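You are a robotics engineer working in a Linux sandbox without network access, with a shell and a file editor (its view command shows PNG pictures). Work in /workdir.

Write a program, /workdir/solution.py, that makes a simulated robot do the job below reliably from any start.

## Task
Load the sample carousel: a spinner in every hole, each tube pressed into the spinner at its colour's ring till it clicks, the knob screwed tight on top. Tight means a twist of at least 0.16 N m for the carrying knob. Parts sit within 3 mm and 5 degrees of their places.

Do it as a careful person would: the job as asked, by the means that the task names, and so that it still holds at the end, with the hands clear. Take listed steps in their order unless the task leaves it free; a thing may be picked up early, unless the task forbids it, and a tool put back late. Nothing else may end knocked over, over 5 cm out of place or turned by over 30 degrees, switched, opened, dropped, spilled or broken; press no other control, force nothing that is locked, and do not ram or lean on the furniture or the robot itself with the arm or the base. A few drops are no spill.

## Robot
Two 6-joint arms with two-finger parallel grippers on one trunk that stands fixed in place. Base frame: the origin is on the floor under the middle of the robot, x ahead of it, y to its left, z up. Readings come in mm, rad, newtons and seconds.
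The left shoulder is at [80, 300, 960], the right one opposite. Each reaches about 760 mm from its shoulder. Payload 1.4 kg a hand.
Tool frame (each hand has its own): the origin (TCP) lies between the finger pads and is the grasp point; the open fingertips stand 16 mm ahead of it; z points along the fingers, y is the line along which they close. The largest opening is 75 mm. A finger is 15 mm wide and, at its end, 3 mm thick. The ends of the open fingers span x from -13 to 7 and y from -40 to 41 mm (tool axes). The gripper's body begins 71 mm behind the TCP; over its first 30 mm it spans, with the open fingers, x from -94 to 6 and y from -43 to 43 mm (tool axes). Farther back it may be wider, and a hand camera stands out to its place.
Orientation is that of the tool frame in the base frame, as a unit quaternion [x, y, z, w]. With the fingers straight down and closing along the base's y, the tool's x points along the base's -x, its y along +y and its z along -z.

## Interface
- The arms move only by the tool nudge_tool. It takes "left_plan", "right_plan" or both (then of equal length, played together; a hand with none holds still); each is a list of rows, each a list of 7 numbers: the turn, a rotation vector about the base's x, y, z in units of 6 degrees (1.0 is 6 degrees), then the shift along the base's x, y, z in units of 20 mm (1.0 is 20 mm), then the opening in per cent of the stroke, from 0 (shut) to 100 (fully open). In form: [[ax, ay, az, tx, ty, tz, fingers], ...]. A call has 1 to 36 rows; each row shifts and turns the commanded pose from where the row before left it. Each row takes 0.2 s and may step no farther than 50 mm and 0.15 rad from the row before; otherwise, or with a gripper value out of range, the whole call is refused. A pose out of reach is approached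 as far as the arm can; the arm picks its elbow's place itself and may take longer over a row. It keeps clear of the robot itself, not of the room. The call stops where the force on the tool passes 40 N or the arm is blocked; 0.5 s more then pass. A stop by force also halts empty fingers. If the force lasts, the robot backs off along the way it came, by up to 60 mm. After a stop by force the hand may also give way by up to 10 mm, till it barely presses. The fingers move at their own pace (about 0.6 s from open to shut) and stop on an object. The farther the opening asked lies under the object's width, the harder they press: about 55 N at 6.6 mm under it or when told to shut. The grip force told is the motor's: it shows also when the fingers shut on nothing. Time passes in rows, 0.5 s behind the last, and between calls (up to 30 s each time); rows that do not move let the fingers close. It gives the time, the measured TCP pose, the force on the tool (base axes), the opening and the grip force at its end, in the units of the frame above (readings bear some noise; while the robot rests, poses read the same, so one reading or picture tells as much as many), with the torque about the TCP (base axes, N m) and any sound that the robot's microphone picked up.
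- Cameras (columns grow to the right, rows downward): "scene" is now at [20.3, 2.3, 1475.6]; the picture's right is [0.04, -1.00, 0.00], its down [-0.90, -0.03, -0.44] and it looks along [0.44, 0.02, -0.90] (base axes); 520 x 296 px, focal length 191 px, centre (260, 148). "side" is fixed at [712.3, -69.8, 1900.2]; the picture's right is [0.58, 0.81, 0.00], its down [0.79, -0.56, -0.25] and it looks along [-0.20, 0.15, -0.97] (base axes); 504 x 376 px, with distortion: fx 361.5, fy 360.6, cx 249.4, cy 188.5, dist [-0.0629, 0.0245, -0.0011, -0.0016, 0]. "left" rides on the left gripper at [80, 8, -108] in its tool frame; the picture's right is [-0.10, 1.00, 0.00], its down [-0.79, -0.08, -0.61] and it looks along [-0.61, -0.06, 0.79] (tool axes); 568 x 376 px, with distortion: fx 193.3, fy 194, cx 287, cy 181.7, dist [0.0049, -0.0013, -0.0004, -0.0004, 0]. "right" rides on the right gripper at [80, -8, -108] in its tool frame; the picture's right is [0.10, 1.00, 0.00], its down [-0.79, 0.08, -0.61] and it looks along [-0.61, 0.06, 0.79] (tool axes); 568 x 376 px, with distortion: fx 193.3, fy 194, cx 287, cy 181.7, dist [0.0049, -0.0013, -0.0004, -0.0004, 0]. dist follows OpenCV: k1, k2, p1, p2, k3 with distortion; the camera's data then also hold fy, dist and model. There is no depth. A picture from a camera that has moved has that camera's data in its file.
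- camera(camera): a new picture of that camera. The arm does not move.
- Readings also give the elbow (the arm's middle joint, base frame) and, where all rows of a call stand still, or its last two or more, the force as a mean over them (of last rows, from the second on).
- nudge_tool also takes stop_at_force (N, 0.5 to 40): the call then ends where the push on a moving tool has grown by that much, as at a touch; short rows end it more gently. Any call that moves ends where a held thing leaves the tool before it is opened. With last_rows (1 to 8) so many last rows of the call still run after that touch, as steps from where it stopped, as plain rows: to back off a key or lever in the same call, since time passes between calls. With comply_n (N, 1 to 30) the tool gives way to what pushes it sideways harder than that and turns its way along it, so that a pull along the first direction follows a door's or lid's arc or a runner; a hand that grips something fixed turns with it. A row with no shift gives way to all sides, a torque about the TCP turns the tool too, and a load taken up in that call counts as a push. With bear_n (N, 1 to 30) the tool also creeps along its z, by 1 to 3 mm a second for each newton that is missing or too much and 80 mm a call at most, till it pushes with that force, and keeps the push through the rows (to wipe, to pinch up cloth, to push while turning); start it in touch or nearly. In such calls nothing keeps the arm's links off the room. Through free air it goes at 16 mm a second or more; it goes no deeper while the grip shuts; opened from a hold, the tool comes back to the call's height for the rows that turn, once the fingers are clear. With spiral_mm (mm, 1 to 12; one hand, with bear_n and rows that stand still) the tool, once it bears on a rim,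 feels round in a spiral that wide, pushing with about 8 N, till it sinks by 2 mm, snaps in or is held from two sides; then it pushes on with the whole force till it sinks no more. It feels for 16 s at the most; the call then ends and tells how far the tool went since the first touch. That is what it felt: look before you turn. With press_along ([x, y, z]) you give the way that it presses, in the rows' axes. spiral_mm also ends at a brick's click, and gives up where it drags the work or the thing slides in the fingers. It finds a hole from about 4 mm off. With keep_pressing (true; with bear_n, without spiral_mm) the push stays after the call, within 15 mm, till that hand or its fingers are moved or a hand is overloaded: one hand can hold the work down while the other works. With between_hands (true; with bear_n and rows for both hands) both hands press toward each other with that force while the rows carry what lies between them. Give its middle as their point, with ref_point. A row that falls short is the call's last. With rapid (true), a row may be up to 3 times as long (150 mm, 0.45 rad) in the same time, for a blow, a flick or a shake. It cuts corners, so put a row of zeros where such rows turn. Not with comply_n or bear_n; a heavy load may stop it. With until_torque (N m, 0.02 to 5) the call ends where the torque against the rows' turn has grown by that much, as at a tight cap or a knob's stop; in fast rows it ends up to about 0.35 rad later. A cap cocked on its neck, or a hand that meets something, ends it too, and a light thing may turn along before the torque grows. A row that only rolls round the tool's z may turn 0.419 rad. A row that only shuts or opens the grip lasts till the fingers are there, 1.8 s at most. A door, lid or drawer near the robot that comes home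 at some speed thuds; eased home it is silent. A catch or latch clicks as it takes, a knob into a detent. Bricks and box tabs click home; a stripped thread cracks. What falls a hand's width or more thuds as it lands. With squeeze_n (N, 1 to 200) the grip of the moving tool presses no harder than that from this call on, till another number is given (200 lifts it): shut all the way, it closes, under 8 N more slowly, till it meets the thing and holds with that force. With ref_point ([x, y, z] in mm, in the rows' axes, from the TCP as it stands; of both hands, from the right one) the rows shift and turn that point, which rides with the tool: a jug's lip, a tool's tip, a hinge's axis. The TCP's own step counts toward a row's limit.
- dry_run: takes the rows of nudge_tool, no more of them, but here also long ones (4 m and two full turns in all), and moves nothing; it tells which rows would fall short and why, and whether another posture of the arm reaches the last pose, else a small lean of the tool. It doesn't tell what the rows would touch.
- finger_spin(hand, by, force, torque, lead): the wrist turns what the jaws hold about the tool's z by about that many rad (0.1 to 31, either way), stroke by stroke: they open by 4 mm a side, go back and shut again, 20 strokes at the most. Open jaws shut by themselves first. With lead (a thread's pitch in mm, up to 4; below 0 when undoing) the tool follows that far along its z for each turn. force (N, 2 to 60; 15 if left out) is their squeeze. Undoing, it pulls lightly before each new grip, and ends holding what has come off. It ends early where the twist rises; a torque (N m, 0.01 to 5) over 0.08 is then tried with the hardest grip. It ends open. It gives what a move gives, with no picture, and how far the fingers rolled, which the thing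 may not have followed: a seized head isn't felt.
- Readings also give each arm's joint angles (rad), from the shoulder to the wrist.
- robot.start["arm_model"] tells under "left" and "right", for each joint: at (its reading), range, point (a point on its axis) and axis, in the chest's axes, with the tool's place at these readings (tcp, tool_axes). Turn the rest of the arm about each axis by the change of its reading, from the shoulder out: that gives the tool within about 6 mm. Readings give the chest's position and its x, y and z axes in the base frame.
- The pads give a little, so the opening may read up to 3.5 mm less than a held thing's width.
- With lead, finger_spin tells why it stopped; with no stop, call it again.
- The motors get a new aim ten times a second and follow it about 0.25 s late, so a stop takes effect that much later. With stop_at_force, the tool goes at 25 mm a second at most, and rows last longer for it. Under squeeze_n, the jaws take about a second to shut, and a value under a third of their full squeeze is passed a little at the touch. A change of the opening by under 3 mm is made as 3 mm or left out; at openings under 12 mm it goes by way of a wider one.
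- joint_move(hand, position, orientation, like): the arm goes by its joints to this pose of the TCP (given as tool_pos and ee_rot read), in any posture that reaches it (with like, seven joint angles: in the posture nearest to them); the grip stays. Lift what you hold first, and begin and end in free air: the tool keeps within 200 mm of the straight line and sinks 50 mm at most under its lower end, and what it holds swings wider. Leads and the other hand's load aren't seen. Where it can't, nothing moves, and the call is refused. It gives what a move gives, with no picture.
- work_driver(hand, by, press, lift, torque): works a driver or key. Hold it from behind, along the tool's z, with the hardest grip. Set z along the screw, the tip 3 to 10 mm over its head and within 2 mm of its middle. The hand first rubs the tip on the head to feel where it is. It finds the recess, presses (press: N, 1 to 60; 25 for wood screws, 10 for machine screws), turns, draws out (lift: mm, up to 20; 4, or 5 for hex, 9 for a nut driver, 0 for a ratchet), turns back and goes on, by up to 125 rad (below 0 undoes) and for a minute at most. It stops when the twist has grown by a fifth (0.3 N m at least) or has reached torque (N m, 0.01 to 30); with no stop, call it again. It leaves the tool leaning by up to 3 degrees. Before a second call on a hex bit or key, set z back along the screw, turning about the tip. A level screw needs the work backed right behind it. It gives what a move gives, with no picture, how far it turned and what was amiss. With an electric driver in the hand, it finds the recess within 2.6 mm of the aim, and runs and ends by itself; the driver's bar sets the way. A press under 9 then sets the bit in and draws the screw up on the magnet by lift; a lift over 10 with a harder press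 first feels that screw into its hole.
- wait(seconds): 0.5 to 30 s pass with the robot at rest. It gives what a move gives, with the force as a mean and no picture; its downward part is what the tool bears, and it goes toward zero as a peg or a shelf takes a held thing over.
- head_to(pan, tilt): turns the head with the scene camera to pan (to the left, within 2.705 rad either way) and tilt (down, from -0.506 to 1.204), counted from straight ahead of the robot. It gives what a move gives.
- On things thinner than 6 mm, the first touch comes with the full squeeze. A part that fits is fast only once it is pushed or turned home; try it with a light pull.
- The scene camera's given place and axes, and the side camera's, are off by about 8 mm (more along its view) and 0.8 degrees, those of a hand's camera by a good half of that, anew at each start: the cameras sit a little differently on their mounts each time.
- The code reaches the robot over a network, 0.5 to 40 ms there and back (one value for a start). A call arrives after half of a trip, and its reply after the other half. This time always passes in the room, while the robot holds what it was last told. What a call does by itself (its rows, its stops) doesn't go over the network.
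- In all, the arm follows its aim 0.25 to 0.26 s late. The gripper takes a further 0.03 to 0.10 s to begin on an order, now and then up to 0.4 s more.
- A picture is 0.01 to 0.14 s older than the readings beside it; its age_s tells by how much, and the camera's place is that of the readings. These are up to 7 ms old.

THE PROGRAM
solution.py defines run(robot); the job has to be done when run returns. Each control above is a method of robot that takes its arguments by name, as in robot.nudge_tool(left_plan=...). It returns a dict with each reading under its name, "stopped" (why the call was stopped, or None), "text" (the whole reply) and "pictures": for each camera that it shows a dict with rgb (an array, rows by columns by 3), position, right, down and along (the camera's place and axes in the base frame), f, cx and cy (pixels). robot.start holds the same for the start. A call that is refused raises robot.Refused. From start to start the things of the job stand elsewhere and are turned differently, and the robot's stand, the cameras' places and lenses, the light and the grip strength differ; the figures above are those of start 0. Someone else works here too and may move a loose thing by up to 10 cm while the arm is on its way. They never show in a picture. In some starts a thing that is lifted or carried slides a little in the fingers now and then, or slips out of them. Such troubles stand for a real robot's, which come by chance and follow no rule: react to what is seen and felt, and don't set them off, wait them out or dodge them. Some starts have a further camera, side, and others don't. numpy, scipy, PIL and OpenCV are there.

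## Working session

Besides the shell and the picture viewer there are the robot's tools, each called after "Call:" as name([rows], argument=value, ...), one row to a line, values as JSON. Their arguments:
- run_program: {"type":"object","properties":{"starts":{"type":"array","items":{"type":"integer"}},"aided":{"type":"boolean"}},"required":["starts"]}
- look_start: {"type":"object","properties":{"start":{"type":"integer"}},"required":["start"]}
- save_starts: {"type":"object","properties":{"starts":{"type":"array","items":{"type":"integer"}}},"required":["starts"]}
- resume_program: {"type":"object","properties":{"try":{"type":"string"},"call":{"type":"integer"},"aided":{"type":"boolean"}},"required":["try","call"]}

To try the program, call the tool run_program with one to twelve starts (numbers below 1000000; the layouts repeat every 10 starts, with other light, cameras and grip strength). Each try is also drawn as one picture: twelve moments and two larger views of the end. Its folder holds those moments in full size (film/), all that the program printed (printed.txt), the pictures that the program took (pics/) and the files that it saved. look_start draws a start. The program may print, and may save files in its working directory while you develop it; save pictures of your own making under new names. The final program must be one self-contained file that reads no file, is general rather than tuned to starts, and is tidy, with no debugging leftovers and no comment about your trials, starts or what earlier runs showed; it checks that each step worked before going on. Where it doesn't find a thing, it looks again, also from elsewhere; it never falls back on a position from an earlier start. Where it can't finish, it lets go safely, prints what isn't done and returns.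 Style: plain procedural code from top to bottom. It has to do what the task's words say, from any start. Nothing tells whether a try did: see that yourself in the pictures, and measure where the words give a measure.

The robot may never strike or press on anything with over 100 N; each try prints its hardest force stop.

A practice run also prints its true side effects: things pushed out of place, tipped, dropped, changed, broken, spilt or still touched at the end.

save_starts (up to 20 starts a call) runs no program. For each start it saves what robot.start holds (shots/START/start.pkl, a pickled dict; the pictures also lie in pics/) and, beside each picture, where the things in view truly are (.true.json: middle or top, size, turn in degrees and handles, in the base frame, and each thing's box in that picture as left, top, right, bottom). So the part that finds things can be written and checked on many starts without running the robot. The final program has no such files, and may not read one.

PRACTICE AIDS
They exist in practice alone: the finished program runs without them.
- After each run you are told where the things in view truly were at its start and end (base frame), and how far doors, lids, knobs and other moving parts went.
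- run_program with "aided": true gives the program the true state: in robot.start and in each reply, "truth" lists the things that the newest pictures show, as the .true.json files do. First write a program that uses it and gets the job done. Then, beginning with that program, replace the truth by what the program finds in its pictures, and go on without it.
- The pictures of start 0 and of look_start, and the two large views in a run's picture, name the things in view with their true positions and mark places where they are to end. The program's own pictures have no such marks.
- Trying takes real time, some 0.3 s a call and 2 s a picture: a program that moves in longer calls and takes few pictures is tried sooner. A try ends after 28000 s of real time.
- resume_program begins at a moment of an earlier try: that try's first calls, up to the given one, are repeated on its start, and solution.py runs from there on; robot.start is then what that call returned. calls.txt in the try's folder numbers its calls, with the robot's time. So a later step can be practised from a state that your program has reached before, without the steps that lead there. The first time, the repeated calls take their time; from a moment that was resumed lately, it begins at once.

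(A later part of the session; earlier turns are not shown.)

Call:
resume_program(try="014_start6", call=65)

```text
start 6: the program ran to its end; ended at 129 s after 0 calls; force stops 0; side effects: none; picture: runs/016_start6/film.png
truly, at the start (base frame, mm): sample carousel middle [628.0, 22.0, 839.0], turned -87.0 degrees; carousel spinner middle [481.0, 241.0, 783.0], turned 19.0 degrees; carousel spinner middle [464.0, 288.0, 783.0], turned 44.0 degrees; carousel spinner middle [448.0, 335.0, 783.0], turned 69.0 degrees; carousel spinner middle [431.0, 382.0, 783.0], turned 94.0 degrees; carousel spinner middle [532.0, 258.0, 783.0], turned 119.0 degrees; carousel spinner middle [515.0, 306.0, 783.0], turned 144.0 degrees; carousel spinner middle [499.0, 353.0, 783.0], turned 169.0 degrees; carousel spinner middle [482.0, 400.0, 783.0], turned -166.0 degrees; red-capped tube middle [546.0, -256.0, 836.0], turned -6.0 degrees; blue-capped tube middle [499.0, -202.0, 836.0], turned -6.0 degrees; yellow-capped tube middle [557.0, -158.0, 836.0], turned -6.0 degrees; green-capped tube middle [487.0, -301.0, 836.0], turned -6.0 degrees; white-capped tube middle [504.0, -152.0, 836.0], turned -6.0 degrees; purple-capped tube middle [550.0, -207.0, 836.0], turned -6.0 degrees; orange-capped tube middle [492.0, -251.0, 836.0], turned -6.0 degrees
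truly, at the end (base frame, mm): sample carousel middle [628.0, 22.0, 839.0], turned -87.0 degrees; carousel spinner middle [481.0, 241.0, 783.0], turned 19.0 degrees; carousel spinner middle [464.0, 288.0, 783.0], turned 44.0 degrees; carousel spinner middle [448.0, 335.0, 783.0], turned 69.0 degrees; carousel spinner middle [431.0, 382.0, 783.0], turned 94.0 degrees; carousel spinner middle [532.0, 258.0, 783.0], turned 119.0 degrees; carousel spinner middle [515.0, 306.0, 783.0], turned 144.0 degrees; carousel spinner middle [499.0, 353.0, 783.0], turned 169.0 degrees; carousel spinner middle [482.0, 400.0, 783.0], turned -166.0 degrees; red-capped tube middle [546.0, -256.0, 836.0], turned -6.0 degrees; blue-capped tube middle [499.0, -202.0, 836.0], turned -6.0 degrees; yellow-capped tube middle [557.0, -158.0, 836.0], turned -6.0 degrees; green-capped tube middle [487.0, -301.0, 836.0], turned -6.0 degrees; white-capped tube middle [504.0, -152.0, 836.0], turned -6.0 degrees; purple-capped tube middle [550.0, -207.0, 836.0], turned -6.0 degrees; orange-capped tube middle [492.0, -251.0, 836.0], turned -6.0 degrees
SETBACK a pose is out of the left arm's reach
```

```bash
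cd /workdir; grep "namespace\|KNOB\|STROKE\|TEXT\|Error" runs/016_start6/log.txt | cut -c1-330
```

```text
(no output)
```

```bash
cd /workdir; ls; wc -l src/*.py; cat build.py; cat src/p1_base.py src/p2_model.py
```

```text
an1.py
an2.py
an3.py
an4.py
ba0.py
ba1.pkl
ba1.py
build.py
dev.py
e1.py
e2.py
e3.py
e4.py
ed.py
explore_lib.py
fitfinger.py
guard.pkl
kin.py
pics
runs
shots
solution.py
src
start0
sub.py
t1.py
t10.py
t11.py
t12.py
t13.py
t2.py
t3.py
t4.py
t5.py
t6.py
t7.py
t8.py
t9.py
tools.py
v
vis0.py
x1.py
x2.py
x3.py
x4.py
x5.py
x6.py
x7.py
   55 src/devhooks.py
  218 src/p1_base.py
  181 src/p2_model.py
  374 src/p3_vision.py
  225 src/p4_motion.py
   83 src/p5_search.py
  230 src/p6_look.py
  283 src/p7_handle.py
   26 src/p8_knob.py
 1675 total
"""build.py final | build.py <devscript.py>"""
import sys,glob
src=''.join(open(f).read() for f in sorted(glob.glob('/workdir/src/p*.py')))
if sys.argv[1]=='final':
    src=''.join(l for l in src.splitlines(True) if not l.rstrip().endswith('#DEV'))
else:
    src+=open('/workdir/src/devhooks.py').read()
    if sys.argv[1]!='dev': src+='\n\n'+open(sys.argv[1]).read()
src=src.replace('import cv2\n','import cv2\n',1)
compile(src,'solution.py','exec')
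open('/workdir/solution.py','w').write(src);print(len(src.splitlines()),'lines')
"""Load the sample carousel: spinners, then tubes, then the carrying knob.

The parts' shapes are known; their places, the arms' reading errors and the hand cameras'
mounts are estimated together by fitting the shapes' edges to the pictures. Lengths are in
mm and angles in rad.
"""
from copy import copy
from types import SimpleNamespace

import cv2
import numpy as np
from scipy.optimize import linear_sum_assignment
from scipy.spatial import ConvexHull
from scipy.spatial.transform import Rotation

DEG = np.pi / 180
UP = np.array([0.0, 0.0, 1.0])
HANDS = ("left", "right")
JOINTS = [0, 1, 3, 4, 5, 6]
OPEN = 75.0

# ---------------------------------------------------------------- shapes

BENCH_Z = 740.0
PLATE_Z, POST_Z, STUD_Z = 136.0, 188.0, 198.0
HOLE_CIRCLE = 72.0
SPINNER_LEN, STEM_LEN = 74.0, 52.0
TUBE_LEN, COLLAR_FOOT, COLLAR_TOP = 181.0, 141.0, 157.0
KNOB_LEN = 30.0
RACK_FLOOR = 6.0

BENCH, WALL, GRIPPER = (135, 160, 178), (175, 178, 172), (48, 48, 48)
PLATE, BLACK = (195, 200, 208), (12, 12, 14)
COLOURS = {"red": (170, 40, 38), "blue": (42, 75, 150), "yellow": (215, 180, 50),
           "green": (55, 120, 58), "white": (215, 215, 210), "purple": (100, 55, 135),
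           "orange": (215, 110, 45), "black": (42, 42, 42)}
HOLES = [HOLE_CIRCLE * np.array([np.cos(k * np.pi / 4), -np.sin(k * np.pi / 4)]) for k in range(8)]
SLOTS = [np.array([x, y]) for y in (-26.5, 26.5) for x in (-75.0, -25.0, 25.0, 75.0)]


def cylinder(z0, z1, radius, side, top=None, at=(0, 0), trust=1.0):
    """An upright cylinder; trust is the weight of its edges in a fit."""
    return np.array([*at, z0, z1, radius, *side, *(top or side), trust], float)


CYLINDERS = {
    "carousel": [cylinder(0, 6, 100, (125, 135, 140), (140, 142, 140), trust=0),
                 cylinder(6, POST_Z, 26, BLACK, trust=0),
                 cylinder(POST_Z, STUD_Z, 4, (150, 150, 145), trust=0.5),
                 cylinder(PLATE_Z - 12, PLATE_Z, 104, (175, 180, 190), PLATE)]
    + [cylinder(PLATE_Z, PLATE_Z + 0.02, 20, c, at=h) for c, h in zip(COLOURS.values(), HOLES)]
    + [cylinder(PLATE_Z, PLATE_Z + 0.04, 12, (160, 165, 170), at=h, trust=0) for h in HOLES],
    "spinner rack": [cylinder(45, 45.02, 9.5, (60, 42, 22), at=p, trust=0) for p in SLOTS],
    "tube rack": [cylinder(60, 60.02, 3.2, (120, 125, 122), at=p, trust=0) for p in SLOTS],
    "spinner": [cylinder(0, STEM_LEN, 8.7, (72, 95, 40)),
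                cylinder(STEM_LEN, 59, 12.3, (55, 65, 40)),
                cylinder(59, 69, 12.0, (30, 30, 32)),
                cylinder(69, SPINNER_LEN, 12.5, (135, 142, 128), (152, 158, 145)),
                cylinder(SPINNER_LEN, SPINNER_LEN + 0.02, 4, (95, 100, 92))],
    "knob": [cylinder(0, 15, 10.8, (25, 25, 27)), cylinder(15, 27.5, 17.5, (28, 28, 30)),
             cylinder(27.5, KNOB_LEN, 15.5, (32, 32, 33))],
}
for name, colour in COLOURS.items():
    CYLINDERS[name + " tube"] = [cylinder(COLLAR_FOOT, COLLAR_TOP, 6, colour),
                                 cylinder(172, 178, 3.2, colour), cylinder(178, TUBE_LEN, 4, colour)]
GLASS_RADIUS = 2.5

# Lower end, upper end and radius of the cylinders that enclose each body.
CYLINDERS_FOR_CLEARANCE = {
    "carousel": [(0, 7, 101), (0, POST_Z, 26), (POST_Z, STUD_Z, 4), (PLATE_Z - 12, PLATE_Z, 104)],
    "spinner": [(0, STEM_LEN, 8.7), (STEM_LEN, SPINNER_LEN, 12.5)],
    "knob": [(0, 15, 11), (15, KNOB_LEN, 18)],
    **{name + " tube": [(0, TUBE_LEN, 4), (COLLAR_FOOT, COLLAR_TOP, 6)] for name in COLOURS}}

# Half length, half width, height, side colour and top colour of each rack's block.
BLOCKS = {"spinner rack": (100, 50, 45, (98, 68, 36), (128, 90, 48)),
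          "tube rack": (95, 46, 60, (160, 162, 157), (192, 195, 188))}

# A finger's corners: tool x, distance outside its pad, tool z.
FINGER = np.array([(x, t * side, z) for x, t, z in (
    (7, 2.7, 14.5), (-6, 2.7, 14.5), (7, 21, -46), (7, 23, -62), (-90, 21, -52), (-90, 23, -62))
    for side in (0, 1)], float)
# The edges of a finger that its hand's camera sees: two ends and the side that is open.
FINGER_OUTLINE = [((-5.6, -0.07, 14.24), (-41, 1.58, -26), (0, -1, 0)),
                  ((7, 2.71, 14.24), (7, 6.31, -6), (0, 1, 0)),
                  ((7, 6.88, -11), (7, 21.39, -46), (0, 1, 0)),
                  ((-5.6, -0.07, 14.24), (7, 0, 14.24), (0, 0, 1))]

# Balls (x, y, z, radius, in the tool frame) that fill a finger and the rest of the hand.
FINGER_BALLS = np.array([
    (5, 1.5, 13.5, 2), (4.5, 2, 6, 2.5), (4, 3, -2, 3), (3.5, 3.5, -10, 3.5), (2, 5, -19, 5),
    (0, 7.5, -30, 7), (-2, 10, -42, 10), (-3, 11, -58, 12), (-4, 1.5, 13.5, 2), (-12, 2.5, 3, 3.5),
    (-23, 4, -10, 5), (-18, 6, -24, 6), (-37, 7, -26, 8), (-24, 10, -44, 11), (-54, 10, -42, 11),
    (-79, 11, -56, 13)])
BODY_BALLS = np.array(
    [(x, y, -78, 22) for x in (-15, -44, -72) for y in (-24, 24)]
    + [(x, y, -74, 14) for x in (-6, -81) for y in (-34, 0, 34)]
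    + [(-44, 0, -110, 34), (-44, 0, -140, 36), (-44, 0, -170, 42)]
    + [(x, 0, -119, 7) for x in (0, 20, 40, 58)], float)
CAMERA_BALL = np.array([88.0, 8.0, -119.0, 21.0])


# ---------------------------------------------------------------- geometry

def turn(vector):
    """The rotation matrices of rotation vectors."""
    vector = np.asarray(vector, float)
    return Rotation.from_rotvec(vector.reshape(-1, 3)).as_matrix().reshape(*vector.shape, 3)


def turn_between(a, b):
    """The rotation vectors, in the base frame, that take the axes a to the axes b."""
    return Rotation.from_matrix(b @ np.swapaxes(a, -1, -2)).as_rotvec()


def apply(matrix, vector):
    return (matrix @ np.asarray(vector, float)[..., None])[..., 0]


def nearest_rotation(matrix):
    u, _, v = np.linalg.svd(np.asarray(matrix, float))
    return u @ v


def length_of(vector):
    return np.linalg.norm(vector, axis=-1)


def unit(vector):
    return vector / (length_of(vector)[..., None] + 1e-12)


def wrap(angle):
    return (angle + np.pi) % (2 * np.pi) - np.pi


def bearing(vector):
    return np.arctan2(vector[..., 1], vector[..., 0])


def level(azimuth):
    return np.stack([np.cos(azimuth), np.sin(azimuth), np.zeros_like(azimuth)], -1)


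def combinations(*values):
    return [grid.ravel() for grid in np.meshgrid(*values, indexing="ij")]


def tool_axes(azimuth, tilt, roll=0.0):
    """Fingers tilted from straight down toward azimuth; without roll they close along a level line."""
    return (turn(np.multiply.outer(azimuth, UP)) @ turn(np.multiply.outer(tilt, [0, -1, 0]))
            @ np.diag([-1.0, 1.0, -1.0]) @ turn(np.multiply.outer(roll, UP)))


def spins(axes, point):
    """Twists (columns) of unit turns about axes (rows) through a point or points."""
    return np.hstack([axes, np.cross(point, axes)]).T


def shifts(axes):
    return np.hstack([np.zeros_like(axes), axes]).T


# ---------------------------------------------------------------- arms

UPPER_ARM, FOREARM, WRIST_LINK, STRAIGHT_ELBOW = 264.0, 252.25, 74.0, 0.2402
WRIST_CENTRE = np.array([-44.0, 0.0, -166.4])


def read_arm(start, hand):
    model = start["arm_model"][hand]
    chest = np.array(start["chest axes"], float).T
    origin = np.array(start["chest position"], float)
    low, high = np.array(model["range"], float)[JOINTS].T
    low[2] = STRAIGHT_ELBOW + 0.2
    return SimpleNamespace(
        home=np.array(model["at"], float)[JOINTS], low=low, high=high,
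        points=np.array(model["point"], float)[JOINTS] @ chest.T + origin,
        axes=unit(np.array(model["axis"], float)[JOINTS] @ chest.T),
        tcp=chest @ model["tcp"] + origin,
        frame=nearest_rotation(chest @ np.array(model["tool_axes"], float).T))


def forward(arm, q):
    """The TCP, the tool's axes, and each joint's axis and point at joint angles q."""
    steps = turn(arm.axes * (q - arm.home)[..., None])
    rot, shift = np.eye(3), np.zeros(3)
    axes, points = np.empty((*q.shape, 3)), np.empty((*q.shape, 3))
    for j in range(6):
        axes[..., j, :], points[..., j, :] = rot @ arm.axes[j], rot @ arm.points[j] + shift
        rot = rot @ steps[..., j, :, :]
        shift = points[..., j, :] - rot @ arm.points[j]
    return rot @ arm.tcp + shift, rot @ arm.frame, axes, points


def inverse(arm, tcp, rot):
    """The joint angles for tool poses; the elbow is straight where a pose is out of reach."""
    wrist = tcp + rot @ WRIST_CENTRE - arm.points[0]
    shoulder, side = arm.points[1] - arm.points[0], np.sign(arm.axes[0, 2])
    swing = bearing(wrist)
    local = turn(np.multiply.outer(-swing, UP)) @ rot
    x, z = local[..., 0], local[..., 2]
    pitch = np.arctan2(z[..., 0], z[..., 2]) % (2 * np.pi)
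    plain = np.stack([np.cos(pitch), 0 * pitch, -np.sin(pitch)], -1)
    roll = np.arctan2((x * np.cross(z, plain)).sum(-1), (x * plain).sum(-1))
    out = length_of(wrist[..., :2]) - length_of(shoulder[:2]) - WRIST_LINK * np.sin(pitch)
    rise = wrist[..., 2] - shoulder[2] - WRIST_LINK * np.cos(pitch)
    bend = np.arccos(np.clip((out ** 2 + rise ** 2 - UPPER_ARM ** 2 - FOREARM ** 2)
                             / (2 * UPPER_ARM * FOREARM), -1, 1))
    lean = np.arctan2(out, rise) - np.arctan2(FOREARM * np.sin(bend), UPPER_ARM + FOREARM * np.cos(bend))
    elbow = bend + STRAIGHT_ELBOW
    return np.stack([side * swing, lean, elbow, pitch - lean - elbow,
                     np.pi / 2 - side * np.arcsin(z[..., 1]), side * roll], -1)


def room_of(arm, q):
    """How far the joint that is nearest to an end of its range is from it."""
    return np.minimum(q - arm.low, arm.high - q).min(-1)


# ---------------------------------------------------------------- the estimate

# One arm's unknowns, with their prior spread.
ARM_PRIOR = {"base": [4, 4, 4], "zero": np.array([1, 1, 1, 1.5, 1.5, 2.5]) * DEG,
             "sag": np.array([0.5, 0.5, 0.5]) * DEG, "play": np.full(6, 0.1 * DEG),
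             "wander": np.array([0.07, 0.1, 0.1, 0.15, 0.15, 0.25]) * DEG,
             "tip": [2, 2, 2], "mount turn": np.full(3, 0.4 * DEG), "mount shift": [3, 3, 6],
             "zoom": [0.008]}
STANDS = ("carousel", "spinner rack", "tube rack")
SPINNERS = [f"spinner {k + 1}" for k in range(8)]
TUBES = [name + " tube" for name in COLOURS]
PARTS = SPINNERS + TUBES + ["knob"]
# How far a joint's command runs ahead of it while it moves down, and up, its range.
LAG = np.array([[-0.45, -1.75, -1.1, -1.4, -0.95, -0.95], [0.45, 1.25, 1.0, 1.2, 0.95, 0.95]]) * DEG
# How the shoulder's share of that grows with each 400 mm of reach beyond the first.
LAG_GROWTH = np.array([[0, -1.6, 0, 0, 0, 0], [0, 0.85, 0, 0, 0, 0]]) * DEG


def new_state(robot):
    start = robot.start
    s = SimpleNamespace(robot=robot, now=start, arms={}, index={}, found=set(), parts={}, walls=[],
                        head=np.array(start["pictures"]["scene"]["position"], float))
    prior = {(hand, key): spread for hand in HANDS for key, spread in ARM_PRIOR.items()}
    prior["bench"] = [10]
    prior.update({name: [1, 1, 0.01] for name in STANDS})
    prior.update({name: [1, 1, 1, 0.01, 0.01] for name in PARTS})
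    spreads = []
    for key, spread in prior.items():
        s.index[key] = np.arange(len(spread)) + len(spreads)
        spreads += list(spread)
    s.x, s.cov = np.zeros(len(spreads)), np.diag(np.square(spreads))
    s.x[s.index["bench"]] = BENCH_Z
    for hand in HANDS:
        arm = s.arms[hand] = read_arm(start, hand)
        arm.q = np.array(start[hand + "_joint angles"], float)[JOINTS]
        arm.aim, arm.aim_known, arm.way, arm.lag = arm.q.copy(), False, np.zeros(6), LAG.copy()
        arm.opening = arm.order = min(start[hand + "_opening"], OPEN)
        tcp, rot = forward(arm, arm.q)[:2]
        picture = start["pictures"][hand]
        arm.half_view = np.array(picture["rgb"].shape[1::-1]) / 2 / picture["f"]
        arm.eye = rot.T @ (picture["position"] - tcp)
        arm.eye_axes = rot.T @ nearest_rotation([picture[k] for k in ("right", "down", "along")]).T
    return s


def reset(s, key, values, spreads):
    """Forget what was known of some unknowns and give them a new mean and spread."""
    i = s.index[key]
    s.x[i] = values
    s.cov[i, :] = s.cov[:, i] = 0
    s.cov[i, i] = np.square(spreads)


def loosen(s, key, spreads):
    i = s.index[key]
    s.cov[i, i] += np.square(spreads)


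def way_at(arm, q):
    """On which side of its backlash each joint lies (-1 to 1) once it has moved on to q."""
    return np.clip(arm.way + (q - arm.q) / (0.15 * DEG), -1, 1)


def take_readings(s, reply):
    """Keep a reply's readings; the error of a joint that has moved is less well known."""
    s.now = reply
    for hand, arm in s.arms.items():
        q = np.array(reply[hand + "_joint angles"], float)[JOINTS]
        step = q - arm.q
        arm.way, arm.q, arm.opening = way_at(arm, q), q, reply[hand + "_opening"]
        keep = np.exp(-np.abs(step) / (12 * DEG) - np.abs(step).max() / (40 * DEG) - 0.04 * (step != 0))
        i = s.index[hand, "wander"]
        s.x[i] *= keep
        s.cov[i, :] *= keep[:, None]
        s.cov[:, i] *= keep
        s.cov[i, i] += (1 - keep ** 2) * ARM_PRIOR["wander"] ** 2


def true_tool(s, hand, q=None):
    """Where the tool truly is at joint readings q: TCP, axes, joint axes, joint points, levers.

    The levers say how far the hand's weight hangs out from the shoulder, elbow and wrist.
    """
    arm = s.arms[hand]
    q = arm.q if q is None else q
    x = lambda key: s.x[s.index[hand, key]]
    tcp, _, axes, points = forward(arm, q)
    lever = -np.cross(axes, tcp[..., None, :] - points)[..., 1:4, 2] / [400, 400, 200]
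    true = q + x("zero") + x("wander") - x("play") * way_at(arm, q)
    true[..., 1:4] += x("sag") * lever
    tcp, rot, axes, points = forward(arm, true)
    return tcp + rot @ x("tip") + x("base"), rot, axes, points + x("base"), lever


def joints_for(s, hand, tcp, rot):
    """The joint readings at which the tool truly has these poses."""
    arm = s.arms[hand]
    q = inverse(arm, tcp, rot)
    for _ in range(3):
        read, read_axes = forward(arm, q)[:2]
        true, true_axes = true_tool(s, hand, q)[:2]
        q = inverse(arm, read + tcp - true, rot @ np.swapaxes(true_axes, -1, -2) @ read_axes)
    return q


def pose(s, name, known=None):
    """A body's origin, its axes, and its twist per unit of each unknown."""
    if known is not None and name in known:
        return known[name]
    twist = np.zeros((6, len(s.x)))
    if name in HANDS:
        origin, rot, axes, points, lever = true_tool(s, name)
        joints = spins(axes, points)
        for key, columns in (("base", shifts(np.eye(3))), ("zero", joints), ("wander", joints),
                             ("play", -joints * s.arms[name].way), ("sag", joints[:, 1:4] * lever),
                             ("tip", shifts(rot.T))):
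            twist[:, s.index[name, key]] = columns
    elif name == "bench":
        origin, rot = UP * s.x[s.index["bench"]], np.eye(3)
        twist[5, s.index["bench"]] = 1
    elif name in STANDS:
        x, y, yaw = s.x[s.index[name]]
        origin, rot = np.array([x, y, s.x[s.index["bench"][0]]]), turn(yaw * UP)
        twist[5, s.index["bench"]] = 1
        twist[:, s.index[name]] = np.hstack([shifts(np.eye(3)[:2]), spins(UP[None], origin)])
    else:
        part, x = s.parts[name], s.x[s.index[name]]
        origin, rot, twist = pose(s, part.on, known)
        seat = rot @ part.axes
        pivot = origin + rot @ part.at + seat @ x[:3]
        rot = turn(seat[:, :2] @ x[3:]) @ seat
        origin = pivot - part.pivot * rot[:, 2]
        twist = twist.copy()
        twist[:, s.index[name]] = np.hstack([shifts(seat.T), spins(seat.T[:2], pivot)])
    if known is not None:
        known[name] = origin, rot, twist
    return origin, rot, twist


def seat_part(s, name, on, at, spreads, pivot=0.0, axes=np.eye(3), slot=None):
    """Say that a part rests on a body, with the point `pivot` up its axis at `at` there."""
    s.parts[name] = SimpleNamespace(on=on, at=np.array(at, float), axes=axes, pivot=pivot, slot=slot)
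    reset(s, name, 0, spreads)


def point_on(s, name, height=0.0, at=(0, 0)):
    origin, rot, _ = pose(s, name)
    return origin + rot @ [*at, height]


def kind_of(name):
    return "spinner" if name in SPINNERS else name


def root_of(s, name):
    """The stand or hand that carries a body; a loose part is its own root."""
    while name in s.parts and s.parts[name].on != "bench":
        name = s.parts[name].on
    return name


def bodies(s):
    """The stands that have been found, and the parts whose places are known."""
    return s.found | {name for name in s.parts if root_of(s, name) in (*s.found, *HANDS, *s.parts)}


def carried_by(s, root):
    """A body, if it has been found, with all the parts that it carries."""
    return [name for name in sorted(bodies(s)) if root_of(s, name) == root]


def other(hand):
    return HANDS[1 - HANDS.index(hand)]


def copy_of(s):
    """A copy of the state whose estimate can be changed freely."""
    return SimpleNamespace(**{**vars(s), "x": s.x.copy(), "cov": s.cov.copy(), "found": set(s.found),
                              "parts": dict(s.parts), "arms": {hand: copy(arm) for hand, arm in s.arms.items()}})
```

```bash
cd /workdir; cat src/p3_vision.py
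```

```text
# ---------------------------------------------------------------- cameras

def lens_of(picture):
    return SimpleNamespace(
        at=np.array(picture["position"], float),
        axes=nearest_rotation([picture[k] for k in ("right", "down", "along")]).T,
        focal=np.array([picture["f"], picture.get("fy", picture["f"])], float),
        centre=np.array([picture["cx"], picture["cy"]], float),
        dist=np.array(picture.get("dist", np.zeros(5)), float),
        size=np.array(picture["rgb"].shape[1::-1]))


def hand_lens(s, hand, picture, known=None):
    """A hand's camera where it truly is, with its twist per unit of each unknown."""
    arm, lens = s.arms[hand], lens_of(picture)
    x = lambda key: s.x[s.index[hand, key]]
    tcp, rot, twist = pose(s, hand, known)
    seat = rot @ arm.eye_axes
    lens.at = tcp + rot @ arm.eye + seat @ x("mount shift")
    lens.axes = seat @ turn(x("mount turn"))
    lens.focal *= 1 + x("zoom")
    lens.twist = twist.copy()
    lens.twist[:, s.index[hand, "mount shift"]] = shifts(seat.T)
    lens.twist[:, s.index[hand, "mount turn"]] = spins(seat.T, lens.at)
    return lens


def project(lens, points):
    c = (points - lens.at) @ lens.axes
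    depth = np.maximum(c[..., 2], 1.0)
    x, y = c[..., 0] / depth, c[..., 1] / depth
    k1, k2, p1, p2 = lens.dist[:4]
    x, y = np.clip(x, -2.5, 2.5), np.clip(y, -2.5, 2.5)
    r = x * x + y * y
    grow = 1 + k1 * r + k2 * r * r
    bent = np.stack([x * grow + 2 * p1 * x * y + p2 * (r + 2 * x * x),
                     y * grow + p1 * (r + 2 * y * y) + 2 * p2 * x * y], -1)
    return np.where(c[..., 2:] > 1, bent * lens.focal + lens.centre, -999.0)


def in_picture(lens, pixels, margin=3):
    return ((pixels >= margin) & (pixels <= lens.size - 1 - margin)).all(-1)


def sample(image, pixels):
    """The image at a 2-D array of pixel positions."""
    return cv2.remap(image, pixels.astype(np.float32), None, cv2.INTER_LINEAR,
                     borderMode=cv2.BORDER_REPLICATE)


# ---------------------------------------------------------------- drawing the estimate

def box_corners(low, high):
    return np.array([(x, y, z) for x in (low[0], high[0]) for y in (low[1], high[1])
                     for z in (low[2], high[2])], float)


def faces_of(corners):
    return np.unique(ConvexHull(corners).equations.round(4), axis=0)


FINGER_FACES = faces_of(FINGER) - [0, 0, 0, 1.0]
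PALM_FACES = [faces_of(box_corners((-94, -45, -90), (7, 45, -55))),
              faces_of(box_corners((-76, -31, -250), (-12, 31, -90)))]


def moved_faces(faces, origin, rot):
    normals = faces[:, :3] @ rot.T
    return np.column_stack([normals, faces[:, 3] - normals @ origin])


def draw_scene(s, known, names=None, hands=HANDS):
    """Bodies (by default all that have been found) as cylinders and convex solids in the base frame."""
    rows, owners, solids = [], [], []
    for name in sorted(bodies(s)) if names is None else names:
        origin, rot, _ = pose(s, name, known)
        shape = np.array(CYLINDERS[kind_of(name)])
        rows.append(np.column_stack([origin + shape[:, :3] @ rot.T, np.tile(rot[:, 2], (len(shape), 1)),
                                     shape[:, 3] - shape[:, 2], shape[:, 4:]]))
        owners += [name] * len(shape)
        if name in BLOCKS:
            length, width, height, side, top = BLOCKS[name]
            faces = np.column_stack([np.vstack([np.eye(3), -np.eye(3)]),
                                     [-length, -width, -height, -length, -width, 0]])
            solids.append((moved_faces(faces, origin, rot), side, top))
    for hand in hands:
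        origin, rot, _ = pose(s, hand, known)
        for sign in (1, -1):
            pad = origin + rot[:, 1] * sign * s.arms[hand].opening / 2
            solids.append((moved_faces(FINGER_FACES, pad, rot * [1, sign, 1]), GRIPPER, GRIPPER))
        solids += [(moved_faces(faces, origin, rot), GRIPPER, GRIPPER) for faces in PALM_FACES]
    rows = np.vstack(rows) if rows else np.zeros((0, 15))
    return SimpleNamespace(foot=rows[:, :3], axis=rows[:, 3:6], length=rows[:, 6], radius=rows[:, 7],
                           side=rows[:, 8:11], top=rows[:, 11:14], trust=rows[:, 14],
                           owners=np.array(owners), solids=solids)


def cast(scene, eye, targets):
    """Distance to, and colour of, the first thing on each ray from the eye toward a target."""
    rays = unit(targets - eye)
    depth = np.full(len(rays), np.inf)
    colour = np.where(rays[:, 2:] < -0.2, BENCH, WALL).astype(float)
    with np.errstate(divide="ignore", invalid="ignore"):
        if len(scene.foot):
            middle = scene.foot + scene.axis * scene.length[:, None] / 2 - eye
            bound = (middle ** 2).sum(1) - scene.radius ** 2 - scene.length ** 2 / 4
            ray, k = np.nonzero(rays @ middle.T >= np.sqrt(np.maximum(bound, 0)) - 1e9 * (bound < 0))
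            off = eye - scene.foot
            height = (off * scene.axis).sum(1)
            across = off - height[:, None] * scene.axis
            along = (rays[ray] * scene.axis[k]).sum(1)
            a, b = 1 - along ** 2, (rays[ray] * across[k]).sum(1)
            root = np.sqrt(b * b - a * ((across ** 2).sum(1) - scene.radius ** 2)[k])
            low, high = -height[k] / along, (scene.length - height)[k] / along
            wall, cap = (-b - root) / a, np.minimum(low, high)
            enter = np.maximum(wall, cap)
            hit = np.nonzero((enter > 0) & (enter <= np.minimum((root - b) / a, np.maximum(low, high))))[0]
            hit = hit[np.argsort(-enter[hit])]
            depth[ray[hit]] = enter[hit]
            colour[ray[hit]] = np.where((cap > wall)[hit, None], scene.top[k[hit]], scene.side[k[hit]])
        for faces, side, top in scene.solids:
            slope = rays @ faces[:, :3].T
            reach = -(faces[:, :3] @ eye + faces[:, 3]) / slope
            entries = np.where(slope < 0, reach, -np.inf)
            enter = entries.max(1)
            hit = (enter > 0) & (enter < np.where(slope > 0, reach, np.inf).min(1)) & (enter < depth)
            depth[hit] = enter[hit]
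            colour[hit] = np.where(faces[entries[hit].argmax(1), 2:3] > 0.9, top, side)
    return depth, colour


def line_points(lens, a, b, spacing):
    count = int(np.linalg.norm(b - a) * lens.focal[0] / np.linalg.norm((a + b) / 2 - lens.at) / spacing)
    count = min(max(count, 2), 40)
    return a + (b - a) * ((np.arange(count) + 0.5) / count)[:, None], np.tile(unit(b - a), (count, 1))


def outline(s, scene, lens, names, known, spacing=2.5):
    """Points on the bodies' visible edges, each with the colour step expected across it."""
    pieces = []
    for k in np.nonzero(np.isin(scene.owners, names) & (scene.trust > 0))[0]:
        foot, axis, length, radius = scene.foot[k], scene.axis[k], scene.length[k], scene.radius[k]
        off = lens.at - foot
        toward = off - (off @ axis) * axis
        distance = np.linalg.norm(toward)
        toward, beside = toward / distance, np.cross(axis, toward / distance)
        count = int(np.clip(2 * np.pi * radius * lens.focal[0] / np.linalg.norm(off) / spacing, 8, 120))
        angle = (np.arange(count)[:, None] + 0.5) * 2 * np.pi / count
        ring = foot + radius * (np.cos(angle) * toward + np.sin(angle) * beside)
        tangents = np.cos(angle) * beside - np.sin(angle) * toward
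        lines = [(ring + length * axis, tangents)]
        if length > 1:
            lines.append((ring, tangents))
            near = min(radius / distance, 1)
            for sign in (1, -1):
                a = foot + radius * (near * toward + sign * np.sqrt(1 - near ** 2) * beside)
                lines.append(line_points(lens, a, a + length * axis, spacing))
        pieces += [(*line, scene.owners[k], scene.trust[k]) for line in lines]
    for name in set(names) & set(BLOCKS):
        origin, rot, _ = pose(s, name, known)
        length, width, height = BLOCKS[name][:3]
        corners = origin + box_corners((-length, -width, 0), (length, width, height)) @ rot.T
        pieces += [(*line_points(lens, corners[a], corners[b], 1.5 * spacing), name, 1.0)
                   for a, b in ((0, 1), (2, 3), (4, 5), (6, 7), (1, 3), (5, 7), (1, 5), (3, 7))]
    if not pieces:
        return None
    points, tangents = (np.vstack([piece[k] for piece in pieces]) for k in (0, 1))
    owners, trust = (np.concatenate([[piece[k]] * len(piece[0]) for piece in pieces]) for k in (2, 3))
    keep = in_picture(lens, project(lens, points))
    points, tangents, owners, trust = points[keep], tangents[keep], owners[keep], trust[keep]
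    distance = np.linalg.norm(points - lens.at, axis=1)
    across = unit(np.cross(points - lens.at, tangents))
    pixel = across * (distance / lens.focal[0])[:, None]
    steps = np.array([-1.2, -0.1, 0, 0.1, 1.2])[:, None, None]
    depth, colour = cast(scene, lens.at, (points + steps * pixel).reshape(-1, 3))
    depth, colour = depth.reshape(5, -1), colour.reshape(5, -1, 3)
    contrast = colour[3] - colour[1]
    size = np.linalg.norm(contrast, axis=1)
    veiled = ((colour == GRIPPER).all(2) & (depth < distance)).any(0)
    keep = ((depth[2] > distance - 0.7) & ~veiled & (size > 25)
            & (((colour[4] - colour[0]) * contrast).sum(1) > 0.5 * size ** 2))
    return SimpleNamespace(points=points[keep], across=across[keep], tangents=tangents[keep],
                           contrast=contrast[keep], owners=owners[keep], trust=trust[keep])


def finger_outline(s, hand, lens, known):
    origin, rot, _ = pose(s, hand, known)
    points, tangents, across = [], [], []
    for sign in (1, -1):
        frame = rot * [1, sign, 1]
        pad = origin + frame[:, 1] * s.arms[hand].opening / 2
        for a, b, out in FINGER_OUTLINE:
            p, t = line_points(lens, pad + frame @ a, pad + frame @ b, 2.0)
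            side = unit(np.cross(p - lens.at, t))
            points.append(p)
            tangents.append(t)
            across.append(side * np.sign(side @ frame @ out)[:, None])
    points = np.vstack(points)
    return SimpleNamespace(points=points, across=np.vstack(across), tangents=np.vstack(tangents),
                           contrast=np.full(points.shape, 55.0), owners=np.array([hand] * len(points)),
                           trust=np.ones(len(points)))


def joined(*groups):
    groups = [vars(g) for g in groups if g is not None and len(g.points)]
    if groups:
        return SimpleNamespace(**{key: np.concatenate([g[key] for g in groups]) for key in groups[0]})


# ---------------------------------------------------------------- fitting edges

def linearise(lens, edges):
    """Add each edge point's pixel, its normal there, and its shift per unit twist and zoom."""
    p = edges.points
    edges.pixels = project(lens, p)
    slope = np.stack([project(lens, p + 0.01 * e) - edges.pixels for e in np.eye(3)], -1) / 0.01
    along = unit(np.einsum("nij,nj->ni", slope, edges.tangents))
    normal = np.column_stack([-along[:, 1], along[:, 0]])
    edges.normals = normal * np.sign(np.einsum("ni,nij,nj->n", normal, slope, edges.across))[:, None]
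    pull = np.einsum("ni,nij->nj", edges.normals, slope)
    edges.rows = np.column_stack([np.cross(p, pull), pull,
                                  ((edges.pixels - lens.centre) * edges.normals).sum(1)])


def best_shift(image, edges, chosen, reach):
    """The shift of the picture, within reach pixels, that lays the chosen edges on it best."""
    chosen = chosen[::max(1, len(chosen) // 150)]
    stride = 1 if reach < 8 else 1.5
    steps = np.arange(-reach, reach + 0.1, stride)
    grid = np.stack(np.meshgrid(steps, steps), -1).reshape(-1, 2)
    at, normals = edges.pixels[chosen] + grid[:, None], edges.normals[chosen]
    contrast = edges.contrast[chosen]
    step = ((sample(image, at + 1.2 * normals) - sample(image, at - 1.2 * normals)) * contrast).sum(2)
    score = np.clip(step / (contrast ** 2).sum(1), -0.2, 0.5).mean(1)
    return grid[np.argmax(score * (1 - 0.15 * (grid ** 2).sum(1) / reach ** 2))]


def find_edges(image, edges, guess, reach):
    """How far along its normal each edge truly lies, and how clearly it shows (0 to 1)."""
    steps = np.arange(-reach - 0.75, reach + 0.76, 0.5)
    at = edges.pixels[:, None] + (guess[:, None] + steps)[..., None] * edges.normals[:, None]
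    profile = np.einsum("nkc,nc->nk", sample(image, at), unit(edges.contrast))
    slope, steps = (profile[:, 3:] - profile[:, :-3]) / 1.5, steps[:-3] + 0.75
    best = np.argmax(slope * (1 - 0.4 * (steps / reach) ** 2), 1)
    row, k = np.arange(len(best)), np.clip(best, 1, len(steps) - 2)
    before, peak, after = slope[row, k - 1], slope[row, k], slope[row, k + 1]
    fine = np.clip((before - after) / np.minimum(before - 2 * peak + after, -1e-6), -2, 2) / 4
    clear = (k == best) & (peak > 3) & (peak > 0.06 * np.linalg.norm(edges.contrast, axis=1))
    return guess + steps[k] + fine, clear * np.minimum(peak / 20, 1)


EDGE_NOISE = 1.0


def body_maps(s, hand, lens, names, known):
    """For each body, its twist against the camera, and the zoom, per unit of each unknown."""
    zoom = np.zeros(len(s.x))
    zoom[s.index[hand, "zoom"]] = 1
    return {name: np.vstack([pose(s, name, known)[2] - lens.twist, zoom]) for name in names}


def solve_edges(s, mean, firmness, maps, edges, offsets, weights, scales):
    """Move the estimate so that the edges meet their measured offsets, ignoring strays."""
    groups = {name: np.nonzero(edges.owners == name)[0] for name in maps}
    rest, step = offsets - edges.guess, np.zeros(len(s.x))
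    for scale in scales:
        weight = weights / (1 + (rest / scale) ** 2) ** 2 / EDGE_NOISE ** 2
        information, pull = firmness.copy(), firmness @ (mean - s.x)
        for name, i in groups.items():
            weighted = edges.rows[i].T * weight[i]
            information += maps[name].T @ (weighted @ edges.rows[i]) @ maps[name]
            pull += maps[name].T @ (weighted @ offsets[i])
        step = np.linalg.solve(information, pull)
        for name, i in groups.items():
            rest[i] = offsets[i] - edges.rows[i] @ (maps[name] @ step)
    s.x = s.x + step
    return information, rest


def fit_picture(s, hand, picture, names):
    """Refine the estimate by one hand picture.

    Returns, for each body, the share of its expected edges that were found, and their number.
    """
    image = cv2.GaussianBlur(picture["rgb"].astype(np.float32), (0, 0), 0.6)
    mean, firmness = s.x.copy(), np.linalg.inv(s.cov)
    information, cov, result = firmness, s.cov, {}
    for stage, reach in enumerate((3.0, 3.0, 2.0, 1.5)):
        known = {}
        lens = hand_lens(s, hand, picture, known)
        edges = joined(outline(s, draw_scene(s, known), lens, names, known),
                       finger_outline(s, hand, lens, known) if hand in names else None)
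        if edges is None:
            break
        linearise(lens, edges)
        maps = body_maps(s, hand, lens, sorted(set(edges.owners)), known)
        edges.guess = np.zeros(len(edges.points))
        if stage < 2:
            doubt = np.zeros(len(edges.points))
            for name, m in maps.items():
                rows = edges.rows[edges.owners == name]
                doubt[edges.owners == name] = np.sqrt(((rows @ (m @ cov @ m.T)) * rows).sum(1))
            groups = {name: root_of(s, name) if stage == 0 else name for name in maps}
            groups = np.array([groups[name] for name in edges.owners])
            for group in set(groups):
                i = np.nonzero(groups == group)[0]
                wide = min(3.5 * np.percentile(doubt[i], 80), 24)
                if wide > 2.5 and len(i) >= 12:
                    edges.guess[i] = edges.normals[i] @ best_shift(image, edges, i, np.ceil(wide))
        offsets, clear = find_edges(image, edges, edges.guess, reach)
        information, rest = solve_edges(s, mean, firmness, maps, edges, offsets, clear * edges.trust,
                                        reach * np.array([1, 0.6, 0.45]))
        cov = np.linalg.inv(information)
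        matched = (clear > 0) & (np.abs(rest) < 0.8)
        result = {name: (matched[edges.owners == name].mean(), int((edges.owners == name).sum()))
                  for name in maps}
    s.cov = (cov + cov.T) / 2
    s.shown = (edges, rest, matched) if result else None  #DEV
    return result


def band_evidence(strip, step):
    """How much each place in a strip looks like the middle of a band as wide as the glass (0 to 1)."""
    channels = np.stack([strip.mean(2) / 2.5, (strip[..., 1] + strip[..., 2]) / 2 - strip[..., 0]], -1)
    middle, beside = (cv2.blur(channels, (int(width / step) | 1, 5)) for width in (2 * GLASS_RADIUS, 3))
    left, right = (middle - np.roll(beside, sign * round((GLASS_RADIUS + 1.5) / step), 1) for sign in (1, -1))
    above, below = np.maximum(np.minimum(left, right), 0), np.maximum(np.minimum(-left, -right), 0)
    clutter = cv2.dilate(np.maximum(length_of(left), length_of(right)), np.ones((1, int(6 / step) | 1)))
    teal = above[..., 1]
    return np.hypot(above[..., 0] + below[..., 0], teal) / (clutter + 1.5) * np.minimum(0.6 + teal / 6, 1)


def fit_glass(s, hand, picture, name):
    """Refine the estimate by a tube's glass, a faint teal band; tells how many mm of it were seen."""
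    known, step, reach = {}, 0.25, 20
    lens = hand_lens(s, hand, picture, known)
    origin, rot, _ = pose(s, name, known)
    points = origin + np.outer(np.arange(136) + 2, rot[:, 2])
    across = unit(np.cross(points - lens.at, rot[:, 2]))
    offsets = np.arange(-reach - 8, reach + 8.1, step)
    pixels = project(lens, points[:, None] + offsets[:, None] * across[:, None])
    visible = (in_picture(lens, pixels[:, len(offsets) // 2], 6)
               & (cast(draw_scene(s, known), lens.at, points)[0] > length_of(points - lens.at) - 4))
    if visible.sum() < 25:
        return 0
    evidence = band_evidence(sample(picture["rgb"].astype(np.float32), pixels), step) * visible[:, None]
    edges = SimpleNamespace(points=points[4::8], across=across[4::8], tangents=np.tile(rot[:, 2], (17, 1)),
                            owners=np.array([name] * 17), guess=np.zeros(17))
    linearise(lens, edges)
    scale = (np.diff(pixels[4::8], axis=1)[:, len(offsets) // 2] * edges.normals).sum(1) / step
    maps = body_maps(s, hand, lens, [name], known)
    ends = np.nonzero(visible[4::8])[0][[0, -1]]
    moves = edges.rows[ends] @ maps[name] / scale[ends, None]
    lines = np.column_stack(combinations(*[np.arange(-reach, reach + 0.1, 0.5)] * 2))
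    surprise = (lines @ np.linalg.inv(moves @ s.cov @ moves.T + 0.1 * np.eye(2)) * lines).sum(1)
    share = np.clip((np.arange(17) - ends[0]) / (ends[1] - ends[0]), 0, 1)
    columns = np.round((lines[:, :1] + np.diff(lines) * share - offsets[0]) / step).astype(int)
    evidence = evidence.reshape(17, 8, -1).mean(1)
    best = columns[np.argmax(evidence[np.arange(17), columns].sum(1) - 0.5 * np.log1p(surprise / 2))]
    window = best[:, None] + np.arange(-5, 6)
    near = evidence[np.arange(17)[:, None], window]
    weights = np.maximum(near - 0.6 * near.max(1, keepdims=True), 0) + 1e-9
    found = (weights * offsets[window]).sum(1) / weights.sum(1) * scale
    clear = near.max(1) * (near.max(1) > 0.12)
    edges.guess = offsets[best] * scale
    if clear.sum() > 1.2:
        information, rest = solve_edges(s, s.x.copy(), np.linalg.inv(s.cov), maps, edges, found, 16 * clear,
                                        [1.5, 0.8, 0.6, 0.6])
        s.cov = np.linalg.inv(information)
        s.glass = evidence, offsets, found / scale, clear, rest  #DEV
        return 8 * int(((clear > 0) & (np.abs(rest) < 0.6)).sum())
    return 0
```

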